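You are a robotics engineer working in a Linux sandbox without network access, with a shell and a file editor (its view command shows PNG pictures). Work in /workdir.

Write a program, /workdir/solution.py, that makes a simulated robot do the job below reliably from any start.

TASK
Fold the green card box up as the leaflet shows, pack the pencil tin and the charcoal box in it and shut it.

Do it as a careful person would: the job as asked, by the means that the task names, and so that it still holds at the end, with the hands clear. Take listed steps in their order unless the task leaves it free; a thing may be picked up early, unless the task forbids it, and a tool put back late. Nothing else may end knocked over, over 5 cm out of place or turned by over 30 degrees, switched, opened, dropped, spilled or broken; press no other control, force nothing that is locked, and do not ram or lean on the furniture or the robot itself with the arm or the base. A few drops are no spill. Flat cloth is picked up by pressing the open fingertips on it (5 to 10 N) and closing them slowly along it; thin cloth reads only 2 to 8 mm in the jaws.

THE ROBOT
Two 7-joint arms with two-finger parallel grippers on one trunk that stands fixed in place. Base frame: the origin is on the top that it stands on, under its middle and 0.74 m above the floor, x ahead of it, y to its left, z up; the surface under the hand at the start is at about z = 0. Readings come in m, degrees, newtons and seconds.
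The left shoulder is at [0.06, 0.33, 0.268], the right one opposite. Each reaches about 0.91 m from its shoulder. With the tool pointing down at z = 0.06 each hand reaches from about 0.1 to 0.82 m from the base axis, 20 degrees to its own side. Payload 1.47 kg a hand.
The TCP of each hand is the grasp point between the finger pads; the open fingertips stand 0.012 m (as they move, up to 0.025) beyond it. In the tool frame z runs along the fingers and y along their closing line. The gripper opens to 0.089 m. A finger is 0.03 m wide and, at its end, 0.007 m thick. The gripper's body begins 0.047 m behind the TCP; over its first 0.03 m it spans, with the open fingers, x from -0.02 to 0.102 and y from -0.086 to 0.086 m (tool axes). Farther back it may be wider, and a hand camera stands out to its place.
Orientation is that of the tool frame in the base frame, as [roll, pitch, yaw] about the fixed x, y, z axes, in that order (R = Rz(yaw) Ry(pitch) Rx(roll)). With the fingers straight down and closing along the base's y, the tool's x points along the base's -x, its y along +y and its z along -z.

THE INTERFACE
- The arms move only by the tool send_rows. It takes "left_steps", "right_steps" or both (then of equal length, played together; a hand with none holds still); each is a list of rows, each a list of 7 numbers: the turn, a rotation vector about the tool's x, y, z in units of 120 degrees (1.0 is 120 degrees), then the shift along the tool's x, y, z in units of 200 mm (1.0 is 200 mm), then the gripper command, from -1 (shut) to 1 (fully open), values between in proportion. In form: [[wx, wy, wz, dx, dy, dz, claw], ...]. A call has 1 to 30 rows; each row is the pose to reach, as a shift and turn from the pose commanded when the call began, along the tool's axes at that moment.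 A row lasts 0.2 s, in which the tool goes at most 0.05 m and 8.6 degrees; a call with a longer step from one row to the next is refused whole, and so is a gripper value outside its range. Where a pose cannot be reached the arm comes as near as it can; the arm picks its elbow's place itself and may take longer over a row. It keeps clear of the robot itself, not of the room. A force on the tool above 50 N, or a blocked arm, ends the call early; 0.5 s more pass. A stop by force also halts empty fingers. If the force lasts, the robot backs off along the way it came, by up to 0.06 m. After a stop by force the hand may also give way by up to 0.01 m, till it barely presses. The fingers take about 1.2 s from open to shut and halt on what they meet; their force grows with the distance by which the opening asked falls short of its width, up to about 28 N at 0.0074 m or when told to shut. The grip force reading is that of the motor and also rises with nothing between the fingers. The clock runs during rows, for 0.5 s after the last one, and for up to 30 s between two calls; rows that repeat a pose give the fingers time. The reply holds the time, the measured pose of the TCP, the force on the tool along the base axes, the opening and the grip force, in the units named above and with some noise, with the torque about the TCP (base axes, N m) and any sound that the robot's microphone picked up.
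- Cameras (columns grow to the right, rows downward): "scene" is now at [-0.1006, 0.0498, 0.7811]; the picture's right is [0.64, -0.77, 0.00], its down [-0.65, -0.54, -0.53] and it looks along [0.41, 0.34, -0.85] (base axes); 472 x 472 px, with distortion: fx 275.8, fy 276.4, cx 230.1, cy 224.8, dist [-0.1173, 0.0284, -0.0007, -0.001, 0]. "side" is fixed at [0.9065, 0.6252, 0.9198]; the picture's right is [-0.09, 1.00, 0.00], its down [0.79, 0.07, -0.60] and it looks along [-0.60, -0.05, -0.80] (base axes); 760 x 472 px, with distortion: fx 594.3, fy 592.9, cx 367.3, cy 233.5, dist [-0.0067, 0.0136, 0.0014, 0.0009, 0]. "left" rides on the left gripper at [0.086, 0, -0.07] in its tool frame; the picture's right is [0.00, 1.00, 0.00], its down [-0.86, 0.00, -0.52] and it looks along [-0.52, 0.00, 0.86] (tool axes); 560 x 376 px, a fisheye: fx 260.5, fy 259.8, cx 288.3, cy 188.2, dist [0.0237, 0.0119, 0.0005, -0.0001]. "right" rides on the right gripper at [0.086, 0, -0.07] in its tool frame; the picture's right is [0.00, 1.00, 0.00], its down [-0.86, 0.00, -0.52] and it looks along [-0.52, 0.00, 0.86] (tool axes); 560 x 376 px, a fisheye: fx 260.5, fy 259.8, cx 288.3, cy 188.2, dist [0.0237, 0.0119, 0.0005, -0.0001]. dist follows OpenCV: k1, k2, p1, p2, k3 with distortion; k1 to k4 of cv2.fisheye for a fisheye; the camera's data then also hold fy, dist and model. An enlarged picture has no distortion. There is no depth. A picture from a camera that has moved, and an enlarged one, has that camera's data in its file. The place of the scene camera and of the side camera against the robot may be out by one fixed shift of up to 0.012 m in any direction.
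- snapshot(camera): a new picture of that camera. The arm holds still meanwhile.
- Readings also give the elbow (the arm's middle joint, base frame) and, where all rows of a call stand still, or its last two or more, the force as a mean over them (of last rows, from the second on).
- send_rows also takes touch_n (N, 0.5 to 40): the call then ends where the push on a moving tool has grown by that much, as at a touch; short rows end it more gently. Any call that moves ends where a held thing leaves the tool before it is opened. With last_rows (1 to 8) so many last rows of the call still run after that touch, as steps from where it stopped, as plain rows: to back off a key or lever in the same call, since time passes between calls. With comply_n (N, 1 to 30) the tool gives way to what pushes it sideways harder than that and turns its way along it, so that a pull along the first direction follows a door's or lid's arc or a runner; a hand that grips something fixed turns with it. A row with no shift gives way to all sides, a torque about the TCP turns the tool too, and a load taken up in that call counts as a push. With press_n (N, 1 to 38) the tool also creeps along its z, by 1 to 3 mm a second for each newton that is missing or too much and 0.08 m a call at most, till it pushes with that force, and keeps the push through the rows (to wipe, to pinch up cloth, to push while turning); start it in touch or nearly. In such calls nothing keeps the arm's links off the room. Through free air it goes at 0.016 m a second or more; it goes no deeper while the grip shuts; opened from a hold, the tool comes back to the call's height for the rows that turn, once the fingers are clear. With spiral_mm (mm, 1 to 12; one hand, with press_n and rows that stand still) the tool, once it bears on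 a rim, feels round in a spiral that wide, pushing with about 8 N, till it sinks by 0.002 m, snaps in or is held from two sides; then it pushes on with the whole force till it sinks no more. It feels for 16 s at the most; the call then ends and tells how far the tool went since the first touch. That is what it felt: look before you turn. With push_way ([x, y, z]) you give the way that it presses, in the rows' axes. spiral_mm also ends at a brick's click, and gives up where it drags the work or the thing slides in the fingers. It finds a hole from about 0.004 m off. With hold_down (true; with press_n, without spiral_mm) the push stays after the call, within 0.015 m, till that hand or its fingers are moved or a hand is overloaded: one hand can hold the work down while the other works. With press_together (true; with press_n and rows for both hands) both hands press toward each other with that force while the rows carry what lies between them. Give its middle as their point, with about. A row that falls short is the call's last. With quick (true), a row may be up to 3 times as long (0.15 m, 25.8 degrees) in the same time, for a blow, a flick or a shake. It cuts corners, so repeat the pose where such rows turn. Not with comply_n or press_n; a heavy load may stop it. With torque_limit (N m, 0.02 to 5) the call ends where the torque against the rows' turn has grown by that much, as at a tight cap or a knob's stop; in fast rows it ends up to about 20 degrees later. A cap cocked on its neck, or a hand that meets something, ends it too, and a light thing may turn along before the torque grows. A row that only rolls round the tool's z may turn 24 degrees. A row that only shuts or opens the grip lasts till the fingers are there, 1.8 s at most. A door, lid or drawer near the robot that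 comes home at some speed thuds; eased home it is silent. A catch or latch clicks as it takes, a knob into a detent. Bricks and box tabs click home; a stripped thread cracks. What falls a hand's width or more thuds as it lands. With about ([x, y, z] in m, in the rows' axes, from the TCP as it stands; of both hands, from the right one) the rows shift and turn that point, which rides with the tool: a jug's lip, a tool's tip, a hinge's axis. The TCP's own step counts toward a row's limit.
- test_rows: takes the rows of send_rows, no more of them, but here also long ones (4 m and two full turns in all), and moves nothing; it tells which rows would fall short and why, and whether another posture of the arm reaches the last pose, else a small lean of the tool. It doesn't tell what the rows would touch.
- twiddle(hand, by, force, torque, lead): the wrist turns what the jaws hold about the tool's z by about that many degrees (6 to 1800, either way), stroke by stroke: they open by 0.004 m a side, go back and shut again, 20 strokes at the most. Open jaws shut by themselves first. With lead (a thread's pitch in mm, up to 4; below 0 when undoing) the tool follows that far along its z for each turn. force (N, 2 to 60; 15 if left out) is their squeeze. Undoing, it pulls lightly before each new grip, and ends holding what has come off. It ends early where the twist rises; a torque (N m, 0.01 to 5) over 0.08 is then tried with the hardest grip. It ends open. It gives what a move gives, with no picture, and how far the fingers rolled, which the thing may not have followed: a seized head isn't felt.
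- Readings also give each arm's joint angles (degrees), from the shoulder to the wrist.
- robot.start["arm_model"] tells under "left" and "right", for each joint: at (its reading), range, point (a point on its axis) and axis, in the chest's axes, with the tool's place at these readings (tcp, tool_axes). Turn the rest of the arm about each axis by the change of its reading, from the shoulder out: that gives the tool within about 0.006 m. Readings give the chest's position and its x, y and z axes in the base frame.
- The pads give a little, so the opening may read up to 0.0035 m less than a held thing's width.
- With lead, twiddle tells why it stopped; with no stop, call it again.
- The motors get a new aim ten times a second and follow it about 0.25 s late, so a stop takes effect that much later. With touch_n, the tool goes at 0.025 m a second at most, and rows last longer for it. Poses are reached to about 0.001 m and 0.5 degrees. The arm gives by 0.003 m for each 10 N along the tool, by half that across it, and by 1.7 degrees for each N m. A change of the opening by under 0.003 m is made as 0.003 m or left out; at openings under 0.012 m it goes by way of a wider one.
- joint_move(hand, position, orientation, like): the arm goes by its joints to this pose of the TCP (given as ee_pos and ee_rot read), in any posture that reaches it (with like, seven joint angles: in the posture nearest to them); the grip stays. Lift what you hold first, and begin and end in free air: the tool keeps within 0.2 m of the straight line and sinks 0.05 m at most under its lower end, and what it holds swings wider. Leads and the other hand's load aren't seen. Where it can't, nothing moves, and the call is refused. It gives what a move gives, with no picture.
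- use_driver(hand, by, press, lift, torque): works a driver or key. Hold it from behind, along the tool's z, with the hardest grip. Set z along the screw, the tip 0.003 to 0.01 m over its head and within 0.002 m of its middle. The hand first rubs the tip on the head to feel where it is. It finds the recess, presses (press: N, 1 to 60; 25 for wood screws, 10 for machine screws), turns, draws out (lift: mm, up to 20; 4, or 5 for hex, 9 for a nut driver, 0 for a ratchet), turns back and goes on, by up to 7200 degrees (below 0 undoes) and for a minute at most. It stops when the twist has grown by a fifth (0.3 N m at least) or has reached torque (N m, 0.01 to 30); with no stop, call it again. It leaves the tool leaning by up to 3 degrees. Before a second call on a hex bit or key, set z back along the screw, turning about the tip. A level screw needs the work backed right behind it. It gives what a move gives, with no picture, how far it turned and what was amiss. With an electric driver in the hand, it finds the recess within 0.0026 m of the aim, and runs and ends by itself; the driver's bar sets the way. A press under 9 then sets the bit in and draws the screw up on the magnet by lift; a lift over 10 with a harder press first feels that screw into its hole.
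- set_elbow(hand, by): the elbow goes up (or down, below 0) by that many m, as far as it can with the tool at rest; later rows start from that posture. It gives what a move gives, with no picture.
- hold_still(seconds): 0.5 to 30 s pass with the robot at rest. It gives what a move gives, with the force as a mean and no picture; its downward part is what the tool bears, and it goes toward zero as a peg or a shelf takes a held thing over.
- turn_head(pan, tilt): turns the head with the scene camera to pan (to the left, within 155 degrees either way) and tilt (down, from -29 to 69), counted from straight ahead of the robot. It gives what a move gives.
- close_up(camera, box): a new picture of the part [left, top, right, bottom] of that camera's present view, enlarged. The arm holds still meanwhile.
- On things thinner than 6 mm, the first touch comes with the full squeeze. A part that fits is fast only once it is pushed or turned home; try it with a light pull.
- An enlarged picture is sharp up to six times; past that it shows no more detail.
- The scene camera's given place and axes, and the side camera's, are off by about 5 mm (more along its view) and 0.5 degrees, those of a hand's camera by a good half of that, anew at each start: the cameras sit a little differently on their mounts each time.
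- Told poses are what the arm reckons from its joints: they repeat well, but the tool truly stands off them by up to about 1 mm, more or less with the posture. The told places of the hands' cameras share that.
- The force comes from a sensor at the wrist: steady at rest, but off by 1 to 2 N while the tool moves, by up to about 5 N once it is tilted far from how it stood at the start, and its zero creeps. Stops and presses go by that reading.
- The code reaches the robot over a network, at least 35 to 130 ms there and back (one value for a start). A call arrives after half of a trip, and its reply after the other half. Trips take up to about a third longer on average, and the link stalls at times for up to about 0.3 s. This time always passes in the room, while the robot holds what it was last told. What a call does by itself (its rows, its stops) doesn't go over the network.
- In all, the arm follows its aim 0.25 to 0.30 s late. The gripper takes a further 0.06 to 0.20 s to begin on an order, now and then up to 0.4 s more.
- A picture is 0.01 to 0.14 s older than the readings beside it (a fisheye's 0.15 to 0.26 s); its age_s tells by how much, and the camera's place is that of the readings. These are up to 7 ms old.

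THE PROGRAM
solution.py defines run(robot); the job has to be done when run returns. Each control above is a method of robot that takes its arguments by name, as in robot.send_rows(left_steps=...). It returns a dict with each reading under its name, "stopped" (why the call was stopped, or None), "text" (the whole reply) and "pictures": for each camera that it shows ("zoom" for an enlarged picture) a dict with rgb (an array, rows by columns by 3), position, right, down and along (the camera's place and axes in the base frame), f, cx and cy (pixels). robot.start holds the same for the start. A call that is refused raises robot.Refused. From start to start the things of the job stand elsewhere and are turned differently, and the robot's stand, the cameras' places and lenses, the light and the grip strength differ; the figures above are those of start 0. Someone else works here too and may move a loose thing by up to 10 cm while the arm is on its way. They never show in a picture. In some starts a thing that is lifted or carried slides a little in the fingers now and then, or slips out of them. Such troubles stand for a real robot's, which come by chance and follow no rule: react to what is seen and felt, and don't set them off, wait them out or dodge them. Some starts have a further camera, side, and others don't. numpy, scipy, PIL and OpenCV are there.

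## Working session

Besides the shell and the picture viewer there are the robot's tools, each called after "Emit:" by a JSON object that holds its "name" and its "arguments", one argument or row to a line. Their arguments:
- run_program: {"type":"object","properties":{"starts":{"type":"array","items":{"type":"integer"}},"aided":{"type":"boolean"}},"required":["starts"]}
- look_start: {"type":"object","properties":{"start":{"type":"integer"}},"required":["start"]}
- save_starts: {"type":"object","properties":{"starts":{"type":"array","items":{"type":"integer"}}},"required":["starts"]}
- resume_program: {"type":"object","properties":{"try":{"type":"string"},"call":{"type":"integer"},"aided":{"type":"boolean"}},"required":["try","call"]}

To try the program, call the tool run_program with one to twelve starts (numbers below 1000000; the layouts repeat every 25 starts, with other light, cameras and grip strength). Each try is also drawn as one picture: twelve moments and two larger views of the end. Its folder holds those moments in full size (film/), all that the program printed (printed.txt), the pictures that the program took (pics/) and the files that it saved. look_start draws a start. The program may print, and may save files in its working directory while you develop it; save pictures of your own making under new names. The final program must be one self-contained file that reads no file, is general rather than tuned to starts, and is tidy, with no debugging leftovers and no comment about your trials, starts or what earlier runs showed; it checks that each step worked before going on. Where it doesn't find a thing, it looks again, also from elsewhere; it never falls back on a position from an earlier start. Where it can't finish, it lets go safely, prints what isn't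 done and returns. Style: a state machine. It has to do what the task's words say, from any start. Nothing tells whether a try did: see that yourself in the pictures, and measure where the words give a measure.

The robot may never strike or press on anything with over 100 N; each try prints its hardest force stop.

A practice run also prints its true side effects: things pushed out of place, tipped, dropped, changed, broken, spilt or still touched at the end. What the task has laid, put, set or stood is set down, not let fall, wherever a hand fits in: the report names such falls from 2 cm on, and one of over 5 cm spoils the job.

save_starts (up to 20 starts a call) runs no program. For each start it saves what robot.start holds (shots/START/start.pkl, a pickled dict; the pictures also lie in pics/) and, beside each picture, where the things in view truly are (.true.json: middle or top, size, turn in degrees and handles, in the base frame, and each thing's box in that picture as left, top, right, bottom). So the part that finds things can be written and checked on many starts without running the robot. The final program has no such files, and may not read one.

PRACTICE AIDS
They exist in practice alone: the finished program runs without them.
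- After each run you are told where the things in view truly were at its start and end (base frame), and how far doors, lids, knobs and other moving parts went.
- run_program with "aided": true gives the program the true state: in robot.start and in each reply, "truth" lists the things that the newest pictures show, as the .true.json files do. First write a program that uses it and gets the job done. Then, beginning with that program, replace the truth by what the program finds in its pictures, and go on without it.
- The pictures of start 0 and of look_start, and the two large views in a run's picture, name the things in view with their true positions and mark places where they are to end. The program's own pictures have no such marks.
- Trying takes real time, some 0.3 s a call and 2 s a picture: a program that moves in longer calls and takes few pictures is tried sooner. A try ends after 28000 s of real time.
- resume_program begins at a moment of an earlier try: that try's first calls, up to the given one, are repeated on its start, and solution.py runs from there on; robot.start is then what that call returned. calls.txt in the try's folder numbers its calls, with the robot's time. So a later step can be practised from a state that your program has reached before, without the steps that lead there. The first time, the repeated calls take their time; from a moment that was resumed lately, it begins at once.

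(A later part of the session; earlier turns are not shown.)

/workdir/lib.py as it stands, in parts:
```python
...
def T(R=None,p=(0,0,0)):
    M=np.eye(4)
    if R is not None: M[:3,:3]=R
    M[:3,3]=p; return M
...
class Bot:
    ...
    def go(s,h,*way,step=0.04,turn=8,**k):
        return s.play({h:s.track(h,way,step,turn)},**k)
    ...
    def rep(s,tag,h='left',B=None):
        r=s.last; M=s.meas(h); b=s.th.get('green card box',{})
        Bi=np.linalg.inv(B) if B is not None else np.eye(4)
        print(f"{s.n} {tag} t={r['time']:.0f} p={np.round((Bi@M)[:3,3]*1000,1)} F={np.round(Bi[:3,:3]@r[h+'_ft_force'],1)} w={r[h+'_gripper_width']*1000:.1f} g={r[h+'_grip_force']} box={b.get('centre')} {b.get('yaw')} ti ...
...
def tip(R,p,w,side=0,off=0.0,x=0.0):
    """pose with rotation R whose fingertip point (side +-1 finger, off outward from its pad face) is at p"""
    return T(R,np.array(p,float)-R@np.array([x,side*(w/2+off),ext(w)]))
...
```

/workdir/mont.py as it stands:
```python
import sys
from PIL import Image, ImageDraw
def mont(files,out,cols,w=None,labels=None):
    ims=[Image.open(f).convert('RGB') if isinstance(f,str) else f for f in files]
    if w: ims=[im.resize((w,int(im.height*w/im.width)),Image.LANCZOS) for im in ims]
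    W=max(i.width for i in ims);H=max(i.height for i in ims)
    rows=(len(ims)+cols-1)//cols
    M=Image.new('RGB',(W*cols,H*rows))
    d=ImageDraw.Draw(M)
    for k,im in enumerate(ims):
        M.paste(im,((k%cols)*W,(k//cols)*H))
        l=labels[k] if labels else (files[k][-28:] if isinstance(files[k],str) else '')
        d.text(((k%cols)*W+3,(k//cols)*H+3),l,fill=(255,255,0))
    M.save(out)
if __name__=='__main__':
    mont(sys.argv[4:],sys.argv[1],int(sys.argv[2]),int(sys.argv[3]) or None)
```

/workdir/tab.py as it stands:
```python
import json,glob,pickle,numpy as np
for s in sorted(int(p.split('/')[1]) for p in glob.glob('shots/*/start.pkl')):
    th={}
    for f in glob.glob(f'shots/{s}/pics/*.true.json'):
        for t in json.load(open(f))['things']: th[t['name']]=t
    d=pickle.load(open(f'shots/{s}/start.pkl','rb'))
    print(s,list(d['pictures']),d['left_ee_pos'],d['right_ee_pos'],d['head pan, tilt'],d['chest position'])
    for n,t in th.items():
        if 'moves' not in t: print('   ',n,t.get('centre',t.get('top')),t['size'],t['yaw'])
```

```bash
cd /workdir; ls; cat lib.py
```

```text
__pycache__
geo.py
lib.py
mont.py
pics
runs
shots
solution.py
start0
tab.py
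import numpy as np, cv2, time
from scipy.spatial.transform import Rotation as Rot, Slerp
np.set_printoptions(precision=4,suppress=True,linewidth=200)
def Rx(d): return Rot.from_euler('x',d,degrees=True).as_matrix()
def Ry(d): return Rot.from_euler('y',d,degrees=True).as_matrix()
def Rz(d): return Rot.from_euler('z',d,degrees=True).as_matrix()
def Rax(ax,d): 
    ax=np.array(ax,float); return Rot.from_rotvec(ax/np.linalg.norm(ax)*np.radians(d)).as_matrix()
def T(R=None,p=(0,0,0)):
    M=np.eye(4)
    if R is not None: M[:3,:3]=R
    M[:3,3]=p; return M
def about(ax,d,pt):
    return T(p=pt)@T(Rax(ax,d))@T(p=-np.array(pt,float))
def down(cam_dir):
    """fingers down, the tool's x (camera side) toward heading cam_dir (deg)"""
    return Rz(cam_dir)@Rx(180)
def project(pic,P):
    P=np.asarray(P,float); d=P-np.array(pic['position'])
    x=d@np.array(pic['right']);y=d@np.array(pic['down']);z=d@np.array(pic['along'])
    k=pic.get('dist'); fy=pic.get('fy',pic['f'])
    if pic.get('model')=='fisheye':
        r=np.hypot(x,y)+1e-12; th=np.arctan2(r,z); t2=th*th
        s=th*(1+t2*(k[0]+t2*(k[1]+t2*(k[2]+t2*k[3]))))/r
        u,v=x*s,y*s; ok=th<1.25
    else:
        ok=z>0.01; z=np.maximum(z,0.01); u,v=x/z,y/z
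        if k is not None:
            r2=u*u+v*v; ok&=r2<2; s=1+r2*(k[0]+r2*(k[1]+r2*k[4]))
            u,v=u*s+2*k[2]*u*v+k[3]*(r2+2*u*u),v*s+k[2]*(r2+2*v*v)+2*k[3]*u*v
    return np.where(ok[...,None],np.stack([pic['f']*u+pic['cx'],fy*v+pic['cy']],-1),-1e4)
def ortho(pic,M,xr,yr,res,z=0.003):
    xs=np.arange(xr[0],xr[1],res); ys=np.arange(yr[1],yr[0],-res)
    X,Y=np.meshgrid(xs,ys); P=np.stack([X,Y,np.full_like(X,z)],-1)@M[:3,:3].T+M[:3,3]
    uv=project(pic,P).astype(np.float32)
    return cv2.remap(np.ascontiguousarray(pic['rgb']),uv[...,0],uv[...,1],cv2.INTER_LINEAR)
def loadpic(path):
    import json
    from PIL import Image
    p=json.load(open(path.replace('.png','.json'))); p['rgb']=np.array(Image.open(path).convert('RGB')); return p
def save(name,rgb): cv2.imwrite(name,np.ascontiguousarray(rgb[...,::-1]))
def interp(A,B,s):
    rv=Rot.from_matrix(A[:3,:3].T@B[:3,:3]).as_rotvec()
    return T(A[:3,:3]@Rot.from_rotvec(rv*s).as_matrix(),A[:3,3]+(B[:3,3]-A[:3,3])*s)
def gap(A,B):
    return np.linalg.norm(A[:3,3]-B[:3,3]),np.degrees(Rot.from_matrix(A[:3,:3].T@B[:3,:3]).magnitude())
def claw(w): return float(np.clip(w/0.089*2-1,-1,1))
class Bot:
    def __init__(s,robot):
        s.r=robot; s.last=robot.start; s.n=0; s.th={}
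        s.cmd={h:s.meas(h) for h in('left','right')}
        s.w={h:s.last[h+'_gripper_width'] for h in('left','right')}
        s.note(s.last)
    def note(s,r):
        for t in r.get('truth') or []: s.th[t['name'].replace('green card box ','')]=t
    def meas(s,h): return T(Rot.from_euler('xyz',s.last[h+'_ee_rot'],degrees=True).as_matrix(),s.last[h+'_ee_pos'])
    def call(s,name,**k):
        r=getattr(s.r,name)(**k); s.n+=1; s.note(r)
        if 'left_ee_pos' in r: s.last=r
        return r
    def rows(s,h,poses,ws):
        C=s.cmd[h]; out=[]
        for P,w in zip(poses,ws):
            rv=Rot.from_matrix(C[:3,:3].T@P[:3,:3]).as_rotvec(degrees=True)/120
            d=C[:3,:3].T@(P[:3,3]-C[:3,3])/0.2
            out.append([float(v) for v in (*rv,*d)]+[claw(w)])
        return out
    def play(s,tracks,**k):
        """tracks: hand -> list of (pose,width), one per row"""
        n=len(next(iter(tracks.values()))); i=0; r=None
        while i<n:
            j=min(n,i+30)
            while True:
                a={h+'_steps':s.rows(h,[p for p,w in t[i:j]],[w for p,w in t[i:j]]) for h,t in tracks.items()}
                if max(np.abs(np.array(v)[:,:6]).max() for v in a.values())<=1 or j==i+1: break
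                j-=1
            r=s.call('send_rows',**a,**k)
            for h,t in tracks.items():
                s.cmd[h]=t[j-1][0]; s.w[h]=t[j-1][1]
                if r['stopped'] or 'press_n' in k or 'comply_n' in k: s.cmd[h]=s.meas(h)
            if r['stopped']: return r
            i=j
        return r
    def track(s,h,way,step=0.04,turn=8):
        out=[]; A=s.cmd[h]; w0=s.w[h]
        for it in way:
            B,w=it if isinstance(it,tuple) else (it,w0)
            if B is None: B=A
            d,a=gap(A,B); n=max(1,int(np.ceil(max(d/step,a/turn,abs(w-w0)/0.015)-1e-6)))
            out+=[(interp(A,B,(i+1)/n),w0+(w-w0)*(i+1)/n) for i in range(n)]
            A=B; w0=w
        return out
    def go(s,h,*way,step=0.04,turn=8,**k):
        return s.play({h:s.track(h,way,step,turn)},**k)
    def boxpose(s):
        th=s.th; a=np.radians(th['green card box']['yaw'])
        return T(Rz(np.degrees(a)),[*th['green card box']['centre'][:2],0])
    def angles(s):
        ab=lambda n:''.join(w[0] for w in n.split()).upper()
        return ' '.join(f"{ab(n)}={t['now']:.0f}" for n,t in sorted(s.th.items()) if 'now' in t and abs(t['now'])>0.6)
    def rep(s,tag,h='left',B=None):
        r=s.last; M=s.meas(h); b=s.th.get('green card box',{})
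        Bi=np.linalg.inv(B) if B is not None else np.eye(4)
        print(f"{s.n} {tag} t={r['time']:.0f} p={np.round((Bi@M)[:3,3]*1000,1)} F={np.round(Bi[:3,:3]@r[h+'_ft_force'],1)} w={r[h+'_gripper_width']*1000:.1f} g={r[h+'_grip_force']} box={b.get('centre')} {b.get('yaw')} tilt={b.get('tilt')} | {s.angles()}",r['stopped'] or '')
def ext(w): return 0.0123+np.sqrt(0.055**2-(w/2-0.0089)**2)-0.042
def tip(R,p,w,side=0,off=0.0,x=0.0):
    """pose with rotation R whose fingertip point (side +-1 finger, off outward from its pad face) is at p"""
    return T(R,np.array(p,float)-R@np.array([x,side*(w/2+off),ext(w)]))
def zoom(b,B,p=(0,0,0.03),half=110,cam='side'):
    pic=b.r.start['pictures'].get(cam) if not hasattr(b,'sidepic') else b.sidepic
    q=project(pic,(B@np.array([*p,1]))[:3])
    H,W=pic['rgb'].shape[:2]
    l=int(np.clip(q[0]-half,0,W-2*half)); hh=int(half*H/W); t=int(np.clip(q[1]-hh,0,H-2*hh))
    return b.call('close_up',camera=cam,box=[l,t,l+2*half,t+2*hh])
def _chk(s,h,tol=0.006):
    d,a=gap(s.cmd[h],s.meas(h))
    if d>tol or a>4 or (s.last['stopped'] and 'as much as' not in s.last['stopped']):
        print('NOT REACHED',h,round(d,4),round(a,1),s.last['text'][-300:]); raise SystemExit
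Bot.chk=_chk
def _servo(s,h,F,n=4,c=(0.0003,0.0003,0.00035),tol=1.2):
    """shift the commanded pose till the force on the tool (base axes) is F"""
    for i in range(n):
        e=np.array(s.last[h+'_ft_force'])-F
        if np.abs(e).max()<tol: break
        s.go(h,T(p=np.clip(e*c,-0.005,0.005))@s.cmd[h],None)
Bot.servo=_servo
```

```bash
cd /workdir; cat solution.py; ls runs; python3 tab.py 2>/dev/null | head -60
```

```text
import sys; sys.path.insert(0,'/workdir')
from lib import *
def run(robot):
    b=Bot(robot); h='left'; b.sidepic=loadpic('/workdir/shots/10/pics/000_side.png')
    def getB(): return T(Rz(b.th['green card box']['yaw']),[*b.th['green card box']['centre'][:2],0])
    B=getB()
    R0=down(-90); sB=1 if (R0@[0,1,0])[0]<0 else -1
    w=0.04; R=Ry(-8)@R0
    def pb(x,z,R=R,y=0.0): return (B@tip(R,[x,y,z],w,sB,0),w)
    b.go('right',T(down(180),[0.38,-0.25,0.28])); b.chk('right')
    b.go(h,pb(-0.15,0.1)); b.chk(h)
    RH=Rx(-10)@Ry(25)@down(0)
    b.go('right',(B@tip(RH,[0.0,0.0,0.1],0),0),B@tip(RH,[0.0,0.0,0.014],0)); b.rep('hold?','right',B); b.chk('right')
    b.go('right',B@tip(RH,[0.0,0.0,0.0],0),step=0.003); b.rep('hold','right',B); b.servo('right',[0,0,25],n=6); b.rep('hold','right',B)
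    B=getB(); b.go(h,pb(-0.145,0.008));b.chk(h)
    b.go(h,pb(-0.145,-0.003),step=0.002,touch_n=1.5); b.rep('table',h,B)
    z0=(np.linalg.inv(B)@b.cmd[h]@[0,sB*w/2,ext(w),1])[2]; print(z0)
    b.go(h,pb(-0.145,z0+0.0003),pb(-0.1315,z0+0.0003),step=0.003); b.rep('edge',h,B); b.rep('hold','right',B)
    for th in (3,6,10,20,30,45):
        b.go(h,pb(-0.0865-0.045*np.cos(np.radians(th)),z0+0.049*np.sin(np.radians(th))),step=0.004); b.rep(f'lift {th}',h,B)
    zoom(b,B,half=160)
    if b.th['left side']['now']<25: return
    def ft():
        b.call('hold_still',seconds=0.5); print('   ',B[:3,:3].T@b.last['left_torque'],B[:3,:3].T@b.last['left_ft_force'])
    b.go(h,pb(-0.16,0.04)); b.rep('free',h,B); ft()
    R=Ry(-30)@R0
    def face(th,r=0.035,o=0.0015):
        t=np.radians(th); return (B@tip(R,[-0.0865-r*np.cos(t)-o*np.sin(t),0.0,0.0015+r*np.sin(t)-o*np.cos(t)],0,-sB,0.006),0)
    th0=b.th['left side']['now']
    b.go(h,(B@tip(R,[-0.17,0.0,0.04],0),0),(B@tip(R,[-0.165,0.0,0.007],0),0),(B@tip(R,[-0.14,0.0,0.007],0),0),step=0.02); b.rep('under',h,B)
    for TH in (45,60,90,110,130):
        b.go(h,*[face(t) for t in np.arange(th0+5,TH+1,5)],face(TH)); b.rep(f'push {TH}',h,B); ft(); b.chk(h)
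        b.go(h,*[face(t) for t in np.arange(TH,max(TH-60,15),-10)]); b.rep(f'back',h,B); th0=b.th['left side']['now']-10
    zoom(b,B,half=160)
003_start7
004_start10
005_start10
006_start10
007_start10
008_start10
009_start10
010_start10
011_start10
012_start10
013_start10
014_start10
015_start10
016_start10
017_start10
018_start10
0 ['scene', 'right', 'left', 'side'] [0.362, 0.4954, 0.3226] [0.5208, 0.014, 0.239] [39.9, 57.7] [0.0, 0.0001, 0.268]
    green card box [0.382, 0.464, 0.002] [0.173, 0.163, 0.003] 139.0
    pencil tin [0.565, 0.709, 0.009] [0.128, 0.044, 0.017] -103.0
    green card box inside [0.381, 0.463, 0.003] [0.146, 0.126] 139.0
    charcoal box [0.085, 0.18, 0.009] [0.115, 0.038, 0.018] 90.0
    green card box leaflet [0.55, 0.288, 0.133] [0.42, 0.193, 0.265] -133.0
1 ['scene', 'right', 'left', 'side'] [0.3882, -0.0521, 0.2881] [0.0686, -0.7307, 0.2867] [-29.7, 71.7] [0.0001, -0.0001, 0.2681]
    green card box [0.122, -0.154, 0.002] [0.173, 0.163, 0.003] -173.0
    pencil tin [0.03, 0.145, 0.009] [0.128, 0.044, 0.017] -52.0
    green card box inside [0.122, -0.156, 0.003] [0.146, 0.126] -173.0
    charcoal box [0.04, -0.566, 0.009] [0.115, 0.038, 0.018] 146.0
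    green card box leaflet [0.414, -0.231, 0.133] [0.42, 0.193, 0.265] -85.0
2 ['scene', 'right', 'left', 'side'] [0.4324, 0.473, 0.254] [0.3889, 0.0483, 0.316] [35.7, 55.3] [-0.0002, 0.0001, 0.268]
    green card box [0.345, 0.404, 0.002] [0.173, 0.163, 0.003] 107.0
    pencil tin [0.608, 0.625, 0.009] [0.128, 0.044, 0.017] -2.0
    green card box inside [0.343, 0.404, 0.003] [0.146, 0.126] 107.0
    charcoal box [0.135, 0.136, 0.009] [0.115, 0.038, 0.018] -134.0
    green card box leaflet [0.568, 0.146, 0.133] [0.42, 0.193, 0.265] -118.0
4 ['scene', 'right', 'left', 'side'] [0.4538, -0.0888, 0.2927] [0.4447, -0.4611, 0.2717] [-34.9, 68.4] [-0.0, -0.0, 0.2681]
    green card box [0.012, -0.157, 0.002] [0.173, 0.163, 0.003] -167.0
    pencil tin [0.162, 0.143, 0.009] [0.128, 0.044, 0.017] 80.0
    green card box inside [0.013, -0.159, 0.003] [0.146, 0.126] -167.0
    charcoal box [0.026, -0.557, 0.009] [0.115, 0.038, 0.018] 13.0
    green card box leaflet [0.395, -0.135, 0.133] [0.42, 0.193, 0.265] -83.0
5 ['scene', 'right', 'left', 'side'] [0.0685, 0.7305, 0.3011] [0.4629, 0.0014, 0.2667] [65.3, 67.8] [0.0, -0.0001, 0.2679]
    green card box [0.016, 0.558, 0.002] [0.173, 0.163, 0.003] -177.0
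    pencil tin [0.021, 0.814, 0.009] [0.128, 0.044, 0.017] 29.0
    green card box inside [0.016, 0.556, 0.003] [0.146, 0.126] -177.0
    charcoal box [0.08, 0.156, 0.009] [0.115, 0.038, 0.018] -84.0
    green card box leaflet [0.363, 0.364, 0.133] [0.42, 0.193, 0.265] -80.0
6 ['scene', 'right', 'left', 'side'] [0.0685, 0.7303, 0.2483] [0.4586, 0.0629, 0.2606] [32.7, 60.6] [0.0001, -0.0, 0.268]
    green card box [0.297, 0.447, 0.002] [0.173, 0.163, 0.003] 127.0
    pencil tin [0.553, 0.568, 0.009] [0.128, 0.044, 0.017] -126.0
    green card box inside [0.295, 0.446, 0.003] [0.146, 0.126] 127.0
    charcoal box [0.081, 0.094, 0.009] [0.115, 0.038, 0.018] -56.0
    green card box leaflet [0.448, 0.115, 0.133] [0.42, 0.193, 0.265] -143.0
7 ['scene', 'right', 'left', 'side'] [0.3644, 0.526, 0.3332] [0.4628, 0.0097, 0.3133] [30.5, 62.3] [-0.0001, -0.0001, 0.268]
    green card box [0.32, 0.384, 0.002] [0.173, 0.163, 0.003] 133.0
    pencil tin [0.557, 0.573, 0.009] [0.128, 0.044, 0.017] -114.0
    green card box inside [0.319, 0.383, 0.003] [0.146, 0.126] 133.0
    charcoal box [0.012, 0.135, 0.009] [0.115, 0.038, 0.018] 160.0
    green card box leaflet [0.562, 0.217, 0.133] [0.42, 0.193, 0.265] -140.0
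8 ['scene', 'right', 'left', 'side'] [0.0688, 0.7304, 0.3435] [0.4623, 0.0183, 0.3312] [47.0, 60.1] [-0.0, -0.0001, 0.268]
    green card box [0.249, 0.457, 0.002] [0.173, 0.163, 0.003] 113.0
    pencil tin [0.496, 0.642, 0.009] [0.128, 0.044, 0.017] 113.0
    green card box inside [0.248, 0.456, 0.003] [0.146, 0.126] 113.0
    charcoal box [0.016, 0.183, 0.009] [0.115, 0.038, 0.018] -19.0
    green card box leaflet [0.467, 0.089, 0.133] [0.42, 0.193, 0.265] -123.0
9 ['scene', 'right', 'left', 'side'] [0.4216, 0.475, 0.2658] [0.3842, 0.077, 0.304] [41.3, 59.6] [0.0001, 0.0001, 0.268]
    green card box [0.341, 0.448, 0.002] [0.173, 0.163, 0.003] 154.0
    pencil tin [0.495, 0.704, 0.009] [0.128, 0.044, 0.017] 146.0
    green card box inside [0.34, 0.446, 0.003] [0.146, 0.126] 154.0
    charcoal box [0.04, 0.147, 0.009] [0.115, 0.038, 0.018] -39.0
    green card box leaflet [0.472, 0.162, 0.133] [0.42, 0.193, 0.265] -129.0
10 ['scene', 'right', 'left', 'side'] [0.3516, 0.5357, 0.3428] [0.462, 0.0287, 0.2613] [53.8, 51.4] [-0.0, -0.0001, 0.268]
    green card box [0.368, 0.472, 0.002] [0.173, 0.163, 0.003] 168.0
    pencil tin [0.614, 0.692, 0.009] [0.128, 0.044, 0.017] -17.0
    green card box inside [0.368, 0.47, 0.003] [0.146, 0.126] 168.0
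    charcoal box [0.121, 0.204, 0.009] [0.115, 0.038, 0.018] -1.0
    green card box leaflet [0.694, 0.276, 0.133] [0.42, 0.193, 0.265] -121.0
```

View /workdir/start0/pics/000_side.png

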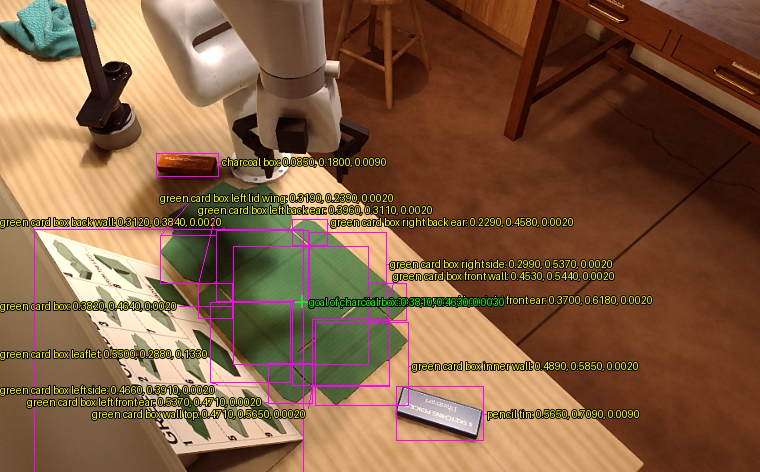

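View /workdir/start0/pics/000_scene.png

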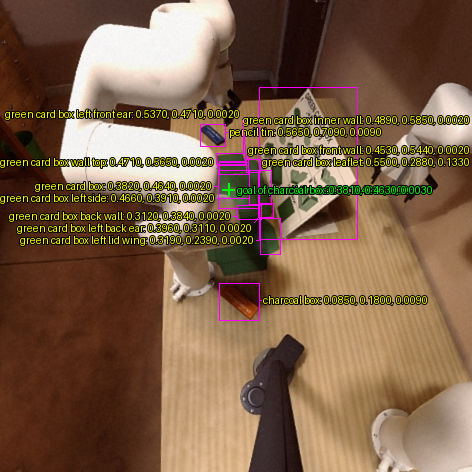

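```bash
cd /workdir; ls pics; ls runs/009_start10 runs/009_start10/pics | head -60; cat runs/018_start10/printed.txt; cat runs/018_start10/calls.txt
```

```text
runs/009_start10:
calls.txt
film
film.png
pics
printed.txt
solution.py

runs/009_start10/pics:
000_left.json
000_left.png
000_right.json
000_right.png
000_scene.json
000_scene.png
000_side.json
000_side.png
040_zoom.json
040_zoom.png
043_zoom.json
043_zoom.png
044_zoom.json
044_zoom.png
6 hold? t=26 p=[ 9.9  3.2 36.4] F=[-0.1 -0.1 -0.1] w=0.0 g=22.5 box=[0.368, 0.236, 0.002] 172.0 tilt=0 |  
7 hold t=27 p=[ 9.8  2.6 30.7] F=[ 1.2  6.  13.5] w=0.0 g=22.1 box=[0.368, 0.237, 0.002] 172.0 tilt=0 |  
13 hold t=34 p=[ 9.9  2.9 30.4] F=[ 0.2  1.9 24.3] w=0.0 g=22.2 box=[0.368, 0.238, 0.002] 172.0 tilt=0 |  
15 table t=37 p=[-129.6   -0.4   27.3] F=[ 0.7 -0.   0.8] w=40.5 g=0.1 box=[0.368, 0.238, 0.002] 172.0 tilt=0 |  stopped in row 6 (left hand): the force on the tool changed by as much as was asked; the commanded pose now lies on the row's line, as far along as the tool got
0.0006410725604593104
16 edge t=39 p=[-115.9    0.4   28. ] F=[-2.   1.2  0.1] w=40.9 g=1.1 box=[0.365, 0.238, 0.002] 172.0 tilt=0 | LS=1 
16 hold t=39 p=[10.6  4.2 31.4] F=[1.4 0.2 2.4] w=0.0 g=22.9 box=[0.365, 0.238, 0.002] 172.0 tilt=0 | LS=1 
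17 lift 3 t=40 p=[-114.4    0.6   29.9] F=[-2.2  0.4 -1. ] w=40.9 g=0.8 box=[0.364, 0.238, 0.002] 172.0 tilt=0 | LS=3 
18 lift 6 t=41 p=[-114.2    0.3   32.2] F=[ 0.2  0.1 -0.1] w=40.5 g=0.1 box=[0.364, 0.238, 0.002] 172.0 tilt=0 | LS=1 
19 lift 10 t=42 p=[-114.2    0.3   35.7] F=[ 0.1  0.  -0.1] w=40.5 g=0.1 box=[0.364, 0.238, 0.002] 172.0 tilt=0 | LS=1 
20 lift 20 t=43 p=[-111.8    0.2   44.2] F=[-0.2 -0.  -0.3] w=40.5 g=0.1 box=[0.364, 0.238, 0.002] 172.0 tilt=0 | LS=1 
21 lift 30 t=44 p=[-108.8   -0.    52.2] F=[-0.1  0.2  0.3] w=40.5 g=0.0 box=[0.365, 0.238, 0.002] 172.0 tilt=0 | LS=1 
22 lift 45 t=46 p=[-100.9   -0.3   62. ] F=[0.4 0.5 0.2] w=40.5 g=0.1 box=[0.365, 0.238, 0.002] 172.0 tilt=0 | LS=1 
1 2.4 s send_rows
2 4.2 s send_rows
3 5.5 s send_rows
4 9.1 s send_rows
5 11.3 s send_rows
6 12.9 s send_rows
7 14.1 s send_rows
8 15.3 s send_rows
9 17.0 s send_rows
10 18.3 s send_rows
11 20.6 s send_rows
12 22.2 s send_rows
13 24.0 s send_rows
14 25.8 s send_rows
15 27.4 s send_rows
16 28.4 s send_rows
17 29.4 s send_rows
18 30.5 s send_rows
19 31.5 s send_rows
20 32.5 s send_rows
21 33.5 s send_rows
22 35.5 s send_rows
23 37.4 s send_rows
24 39.2 s send_rows
25 40.0 s send_rows
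26 40.9 s send_rows
27 41.7 s send_rows
28 42.9 s send_rows
29 44.1 s send_rows
30 45.5 s send_rows
31 45.6 s close_up
```

```bash
cd /workdir; ls -R pics | head -40; ls runs/003_start7/pics runs/004_start10/pics runs/005_start10/pics runs/006_start10/pics| head -80; ls /tmp/*.png 2>/dev/null | head -50
```

```text
pics:
runs/003_start7/pics:
000_left.json
000_left.png
000_right.json
000_right.png
000_scene.json
000_scene.png
000_side.json
000_side.png
001_zoom.json
001_zoom.png
002_zoom.json
002_zoom.png
003_zoom.json
003_zoom.png
004_zoom.json
004_zoom.png
005_zoom.json
005_zoom.png
006_zoom.json
006_zoom.png
007_zoom.json
007_zoom.png

runs/004_start10/pics:
000_left.json
000_left.png
000_right.json
000_right.png
000_scene.json
000_scene.png
000_side.json
000_side.png
002_left.json
002_left.png
004_zoom.json
004_zoom.png
007_zoom.json
007_zoom.png
009_zoom.json
009_zoom.png
014_zoom.json
014_zoom.png
016_zoom.json
016_zoom.png
019_zoom.json
019_zoom.png
021_zoom.json
021_zoom.png

runs/005_start10/pics:
000_left.json
000_left.png
000_right.json
000_right.png
000_scene.json
000_scene.png
000_side.json
000_side.png
015_zoom.json
015_zoom.png
020_zoom.json
020_zoom.png

runs/006_start10/pics:
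000_left.json
000_left.png
000_right.json
000_right.png
000_scene.json
000_scene.png
000_side.json
000_side.png
008_zoom.json
008_zoom.png
018_zoom.json
018_zoom.png
023_zoom.json
023_zoom.png
/tmp/a.png
/tmp/b.png
```

```bash
cd /workdir; python3 mont.py /tmp/a.png 3 420 runs/003_start7/pics/00[1-7]_zoom.png runs/004_start10/pics/004_zoom.png runs/004_start10/pics/007_zoom.png
```

```text
(no output)
```

View /tmp/a.png

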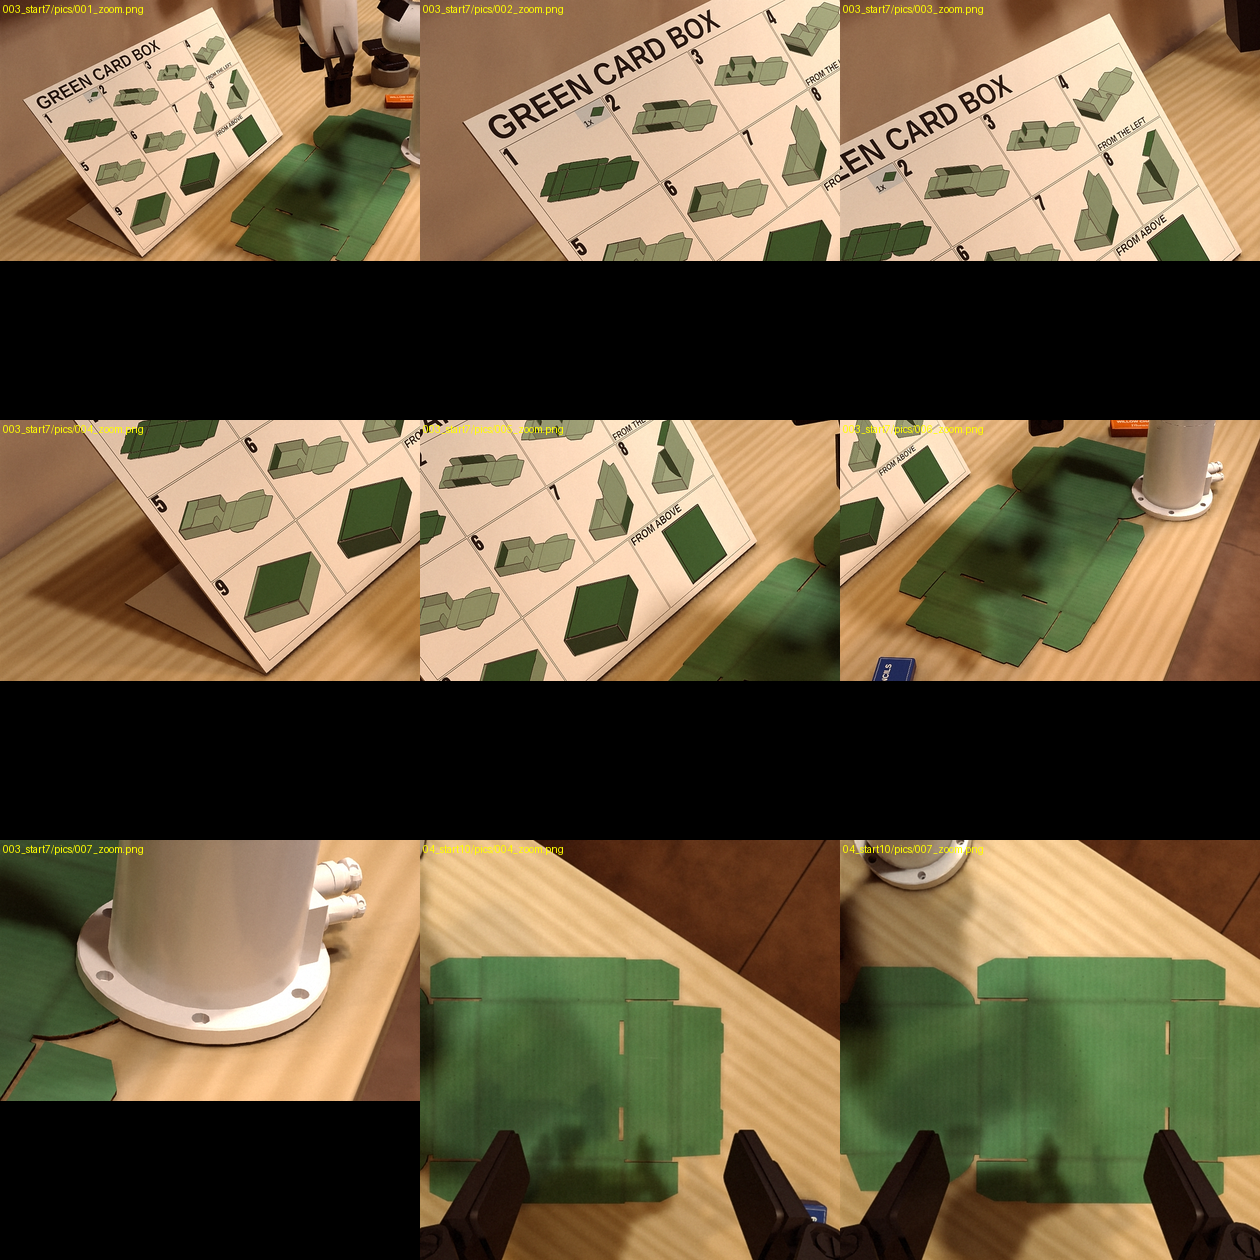

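```bash
cd /workdir; python3 - <<'E'
s=open('solution.py').read()
s=s.replace("""    b.go('right',B@tip(RH,[0.0,0.0,0.0],0),step=0.003); b.rep('hold','right',B); b.servo('right',[0,0,25],n=6); b.rep('hold','right',B)
""","""    b.go('right',B@tip(RH,[0.0,0.0,0.003],0),step=0.003)
    pw=[float(v) for v in b.cmd['right'][:3,:3].T@[0,0,-1]]
    b.go('right',*[None]*12,press_n=25,hold_down=True,push_way=pw); b.rep('hold','right',B); print(b.last['text'][-300:])
""")
s=s.replace("step=0.004); b.rep(f'lift {th}',h,B)","step=0.004); b.rep(f'lift {th}',h,B)\n    b.rep('hold','right',B)")
open('solution.py','w').write(s)
E
```

```text
(no output)
```

Emit:
{"name": "resume_program", "arguments": {
  "try": "014_start10",
  "call": 8,
  "aided": true
}}

```text
start 10: the program ran to its end; ended at 42 s after 18 calls; force stops 0; side effects: kit box is still touched; picture: runs/019_start10/film.png
truly, at the start (base frame, m): green card box middle [0.368, 0.472, 0.002], turned 168.0 degrees; pencil tin middle [0.614, 0.692, 0.009], turned -17.0 degrees; green card box inside top [0.368, 0.47, 0.003], turned 168.0 degrees; charcoal box middle [0.121, 0.204, 0.009], turned -1.0 degrees; green card box lid flap middle [0.303, 0.175, 0.002], turned to 0.0 degrees (shut 90.0, open 0.0); green card box left lid wing middle [0.422, 0.244, 0.002], turned to 0.0 degrees (shut 90.0, open 0.0); green card box front wall middle [0.391, 0.575, 0.002], turned to -0.0 degrees (shut 90.0, open 0.0); green card box wall top middle [0.397, 0.603, 0.002], turned to -0.0 degrees (shut 90.0, open 0.0); green card box right front ear middle [0.282, 0.6, 0.002], turned to -0.0 degrees (shut 90.0, open 0.0); green card box right side middle [0.259, 0.495, 0.002], turned to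 0.0 degrees (shut 90.0, open 0.0); green card box inner wall middle [0.402, 0.629, 0.002], turned to 0.0 degrees (shut 90.0, open 0.0); green card box left front ear middle [0.499, 0.553, 0.002], turned to -0.0 degrees (shut 90.0, open 0.0); green card box left side middle [0.477, 0.448, 0.002], turned to 0.0 degrees (shut 90.0, open 0.0); green card box lid middle [0.324, 0.269, 0.002], turned to 0.0 degrees (shut 90.0, open 0.0); green card box back wall middle [0.345, 0.368, 0.002], turned to -0.0 degrees (shut 90.0, open 0.0); green card box leaflet middle [0.694, 0.276, 0.133], turned -121.0 degrees
truly, at the end (base frame, m): green card box middle [0.369, 0.24, 0.002], turned 172.0 degrees; pencil tin middle [0.614, 0.692, 0.009], turned -17.0 degrees; green card box inside top [0.369, 0.238, 0.003], turned 172.0 degrees; charcoal box middle [0.121, 0.204, 0.009], turned -1.0 degrees; green card box left side middle [0.479, 0.224, 0.002], turned to 0.0 degrees (shut 90.0, open 0.0); green card box right side middle [0.259, 0.256, 0.002], turned to 0.4 degrees (shut 90.0, open 0.0); green card box back wall middle [0.354, 0.135, 0.002], turned to 0.1 degrees (shut 90.0, open 0.0); green card box front wall middle [0.384, 0.345, 0.002], turned to 0.0 degrees (shut 90.0, open 0.0); green card box left back ear middle [0.464, 0.12, 0.002], turned to 0.3 degrees (shut 90.0, open 0.0); green card box left front ear middle [0.494, 0.331, 0.002], turned to -0.0 degrees (shut 90.0, open 0.0); green card box wall top middle [0.388, 0.373, 0.002], turned to 0.0 degrees (shut 90.0, open 0.0); green card box right back ear middle [0.244, 0.151, 0.002], turned to 0.3 degrees (shut 90.0, open 0.0); green card box right front ear middle [0.274, 0.362, 0.002], turned to -0.0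 degrees (shut 90.0, open 0.0); green card box inner wall middle [0.392, 0.4, 0.002], turned to 0.0 degrees (shut 90.0, open 0.0); green card box lid middle [0.34, 0.035, 0.002], turned to -0.1 degrees (shut 90.0, open 0.0); green card box left lid wing middle [0.439, 0.018, 0.002], turned to 0.5 degrees (shut 90.0, open 0.0)
truly, parts that move: green card box lid flap turns from 90 (shut) to 0 (open) degrees: 0 at the start, 0 to 0.5 on the way, 0.5 at the end; green card box left lid wing turns from 90 (shut) to 0 (open) degrees: 0 at the start, 0 to 0.5 on the way, 0.5 at the end; green card box front wall turns from 90 (shut) to 0 (open) degrees: -0 at the start, -0 to -0 on the way, 0 at the end; green card box wall top turns from 90 (shut) to 0 (open) degrees: -0 at the start, -0 to -0 on the way, 0 at the end; green card box right front ear turns from 90 (shut) to 0 (open) degrees: -0 at the start, -0 to -0 on the way, -0 at the end; green card box right side turns from 90 (shut) to 0 (open) degrees: 0 at the start, 0 to 0.4 on the way, 0.4 at the end; green card box inner wall turns from 90 (shut) to 0 (open) degrees: 0 at the start, 0 to 0 on the way, 0 at the end; green card box left front ear turns from 90 (shut) to 0 (open) degrees: -0 at the start, -0 to -0 on the way, -0 at the end
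6 hold? t=26 p=[ 9.9  3.2 36.4] F=[-0.1 -0.1 -0.1] w=0.0 g=22.5 box=[0.368, 0.236, 0.002] 172.0 tilt=0 |  
8 hold t=30 p=[ 9.4  0.  30.8] F=[ 1.9  9.  24.7] w=0.0 g=22.1 box=[0.369, 0.24, 0.002] 172.0 tilt=0 |  
les: [52.9, 41.4, 16.2, 98.1, -58.0, 37.5, -60.0]
right_elbow: [0.1881, -0.136, 0.454]
right joints allow a turn about the tool's z of: [290.0, -120.0]
chest position: [-0.0001, -0.0001, 0.268]
chest axes: [[1.0, 0.0, 0.0003], [0.0, 1.0, 0.0002], [-0.0003, -0.0002, 1.0]]
head pan, tilt: [53.8, 51.4]
10 table t=34 p=[-128.9   -0.    27.4] F=[0.1 0.2 0.3] w=40.5 g=0.1 box=[0.369, 0.24, 0.002] 172.0 tilt=0 |  stopped in row 6 (left hand): the force on the tool changed by as much as was asked; the commanded pose now lies on the row's line, as far along as the tool got
0.0007410725604593098
11 edge t=36 p=[-118.1    0.3   28.9] F=[-3.5  0.4  0. ] w=41.2 g=2.3 box=[0.369, 0.24, 0.002] 172.0 tilt=0 | LS=2 
11 hold t=36 p=[ 9.8  3.8 30.8] F=[ 1.4  8.2 24.1] w=0.0 g=22.0 box=[0.369, 0.24, 0.002] 172.0 tilt=0 | LS=2 
12 lift 3 t=37 p=[-117.7   -0.3   31. ] F=[-4.8  1.  -1.2] w=41.2 g=2.1 box=[0.369, 0.24, 0.002] 172.0 tilt=0 | LS=4 
13 lift 6 t=38 p=[-117.4   -0.2   32.8] F=[-4.5  0.3 -1.9] w=41.2 g=2.7 box=[0.369, 0.24, 0.002] 172.0 tilt=0 | LS=6 
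14 lift 10 t=38 p=[-114.9   -0.2   35.9] F=[0.2 0.3 0.1] w=40.5 g=0.0 box=[0.369, 0.24, 0.002] 172.0 tilt=0 |  
15 lift 20 t=40 p=[-112.3   -0.1   44.8] F=[0.2 0.  0.3] w=40.5 g=0.0 box=[0.369, 0.24, 0.002] 172.0 tilt=0 |  
16 lift 30 t=41 p=[-109.4   -0.4   52.5] F=[-0.2  0.4 -0.3] w=40.5 g=0.1 box=[0.369, 0.24, 0.002] 172.0 tilt=0 |  
17 lift 45 t=42 p=[-102.5   -0.4   62.4] F=[0.1 0.1 0.1] w=40.5 g=0.1 box=[0.369, 0.24, 0.002] 172.0 tilt=0 |  
17 hold t=42 p=[ 9.8  3.4 30.7] F=[ 1.4  7.7 23.9] w=0.0 g=21.9 box=[0.369, 0.24, 0.002] 172.0 tilt=0 |
```

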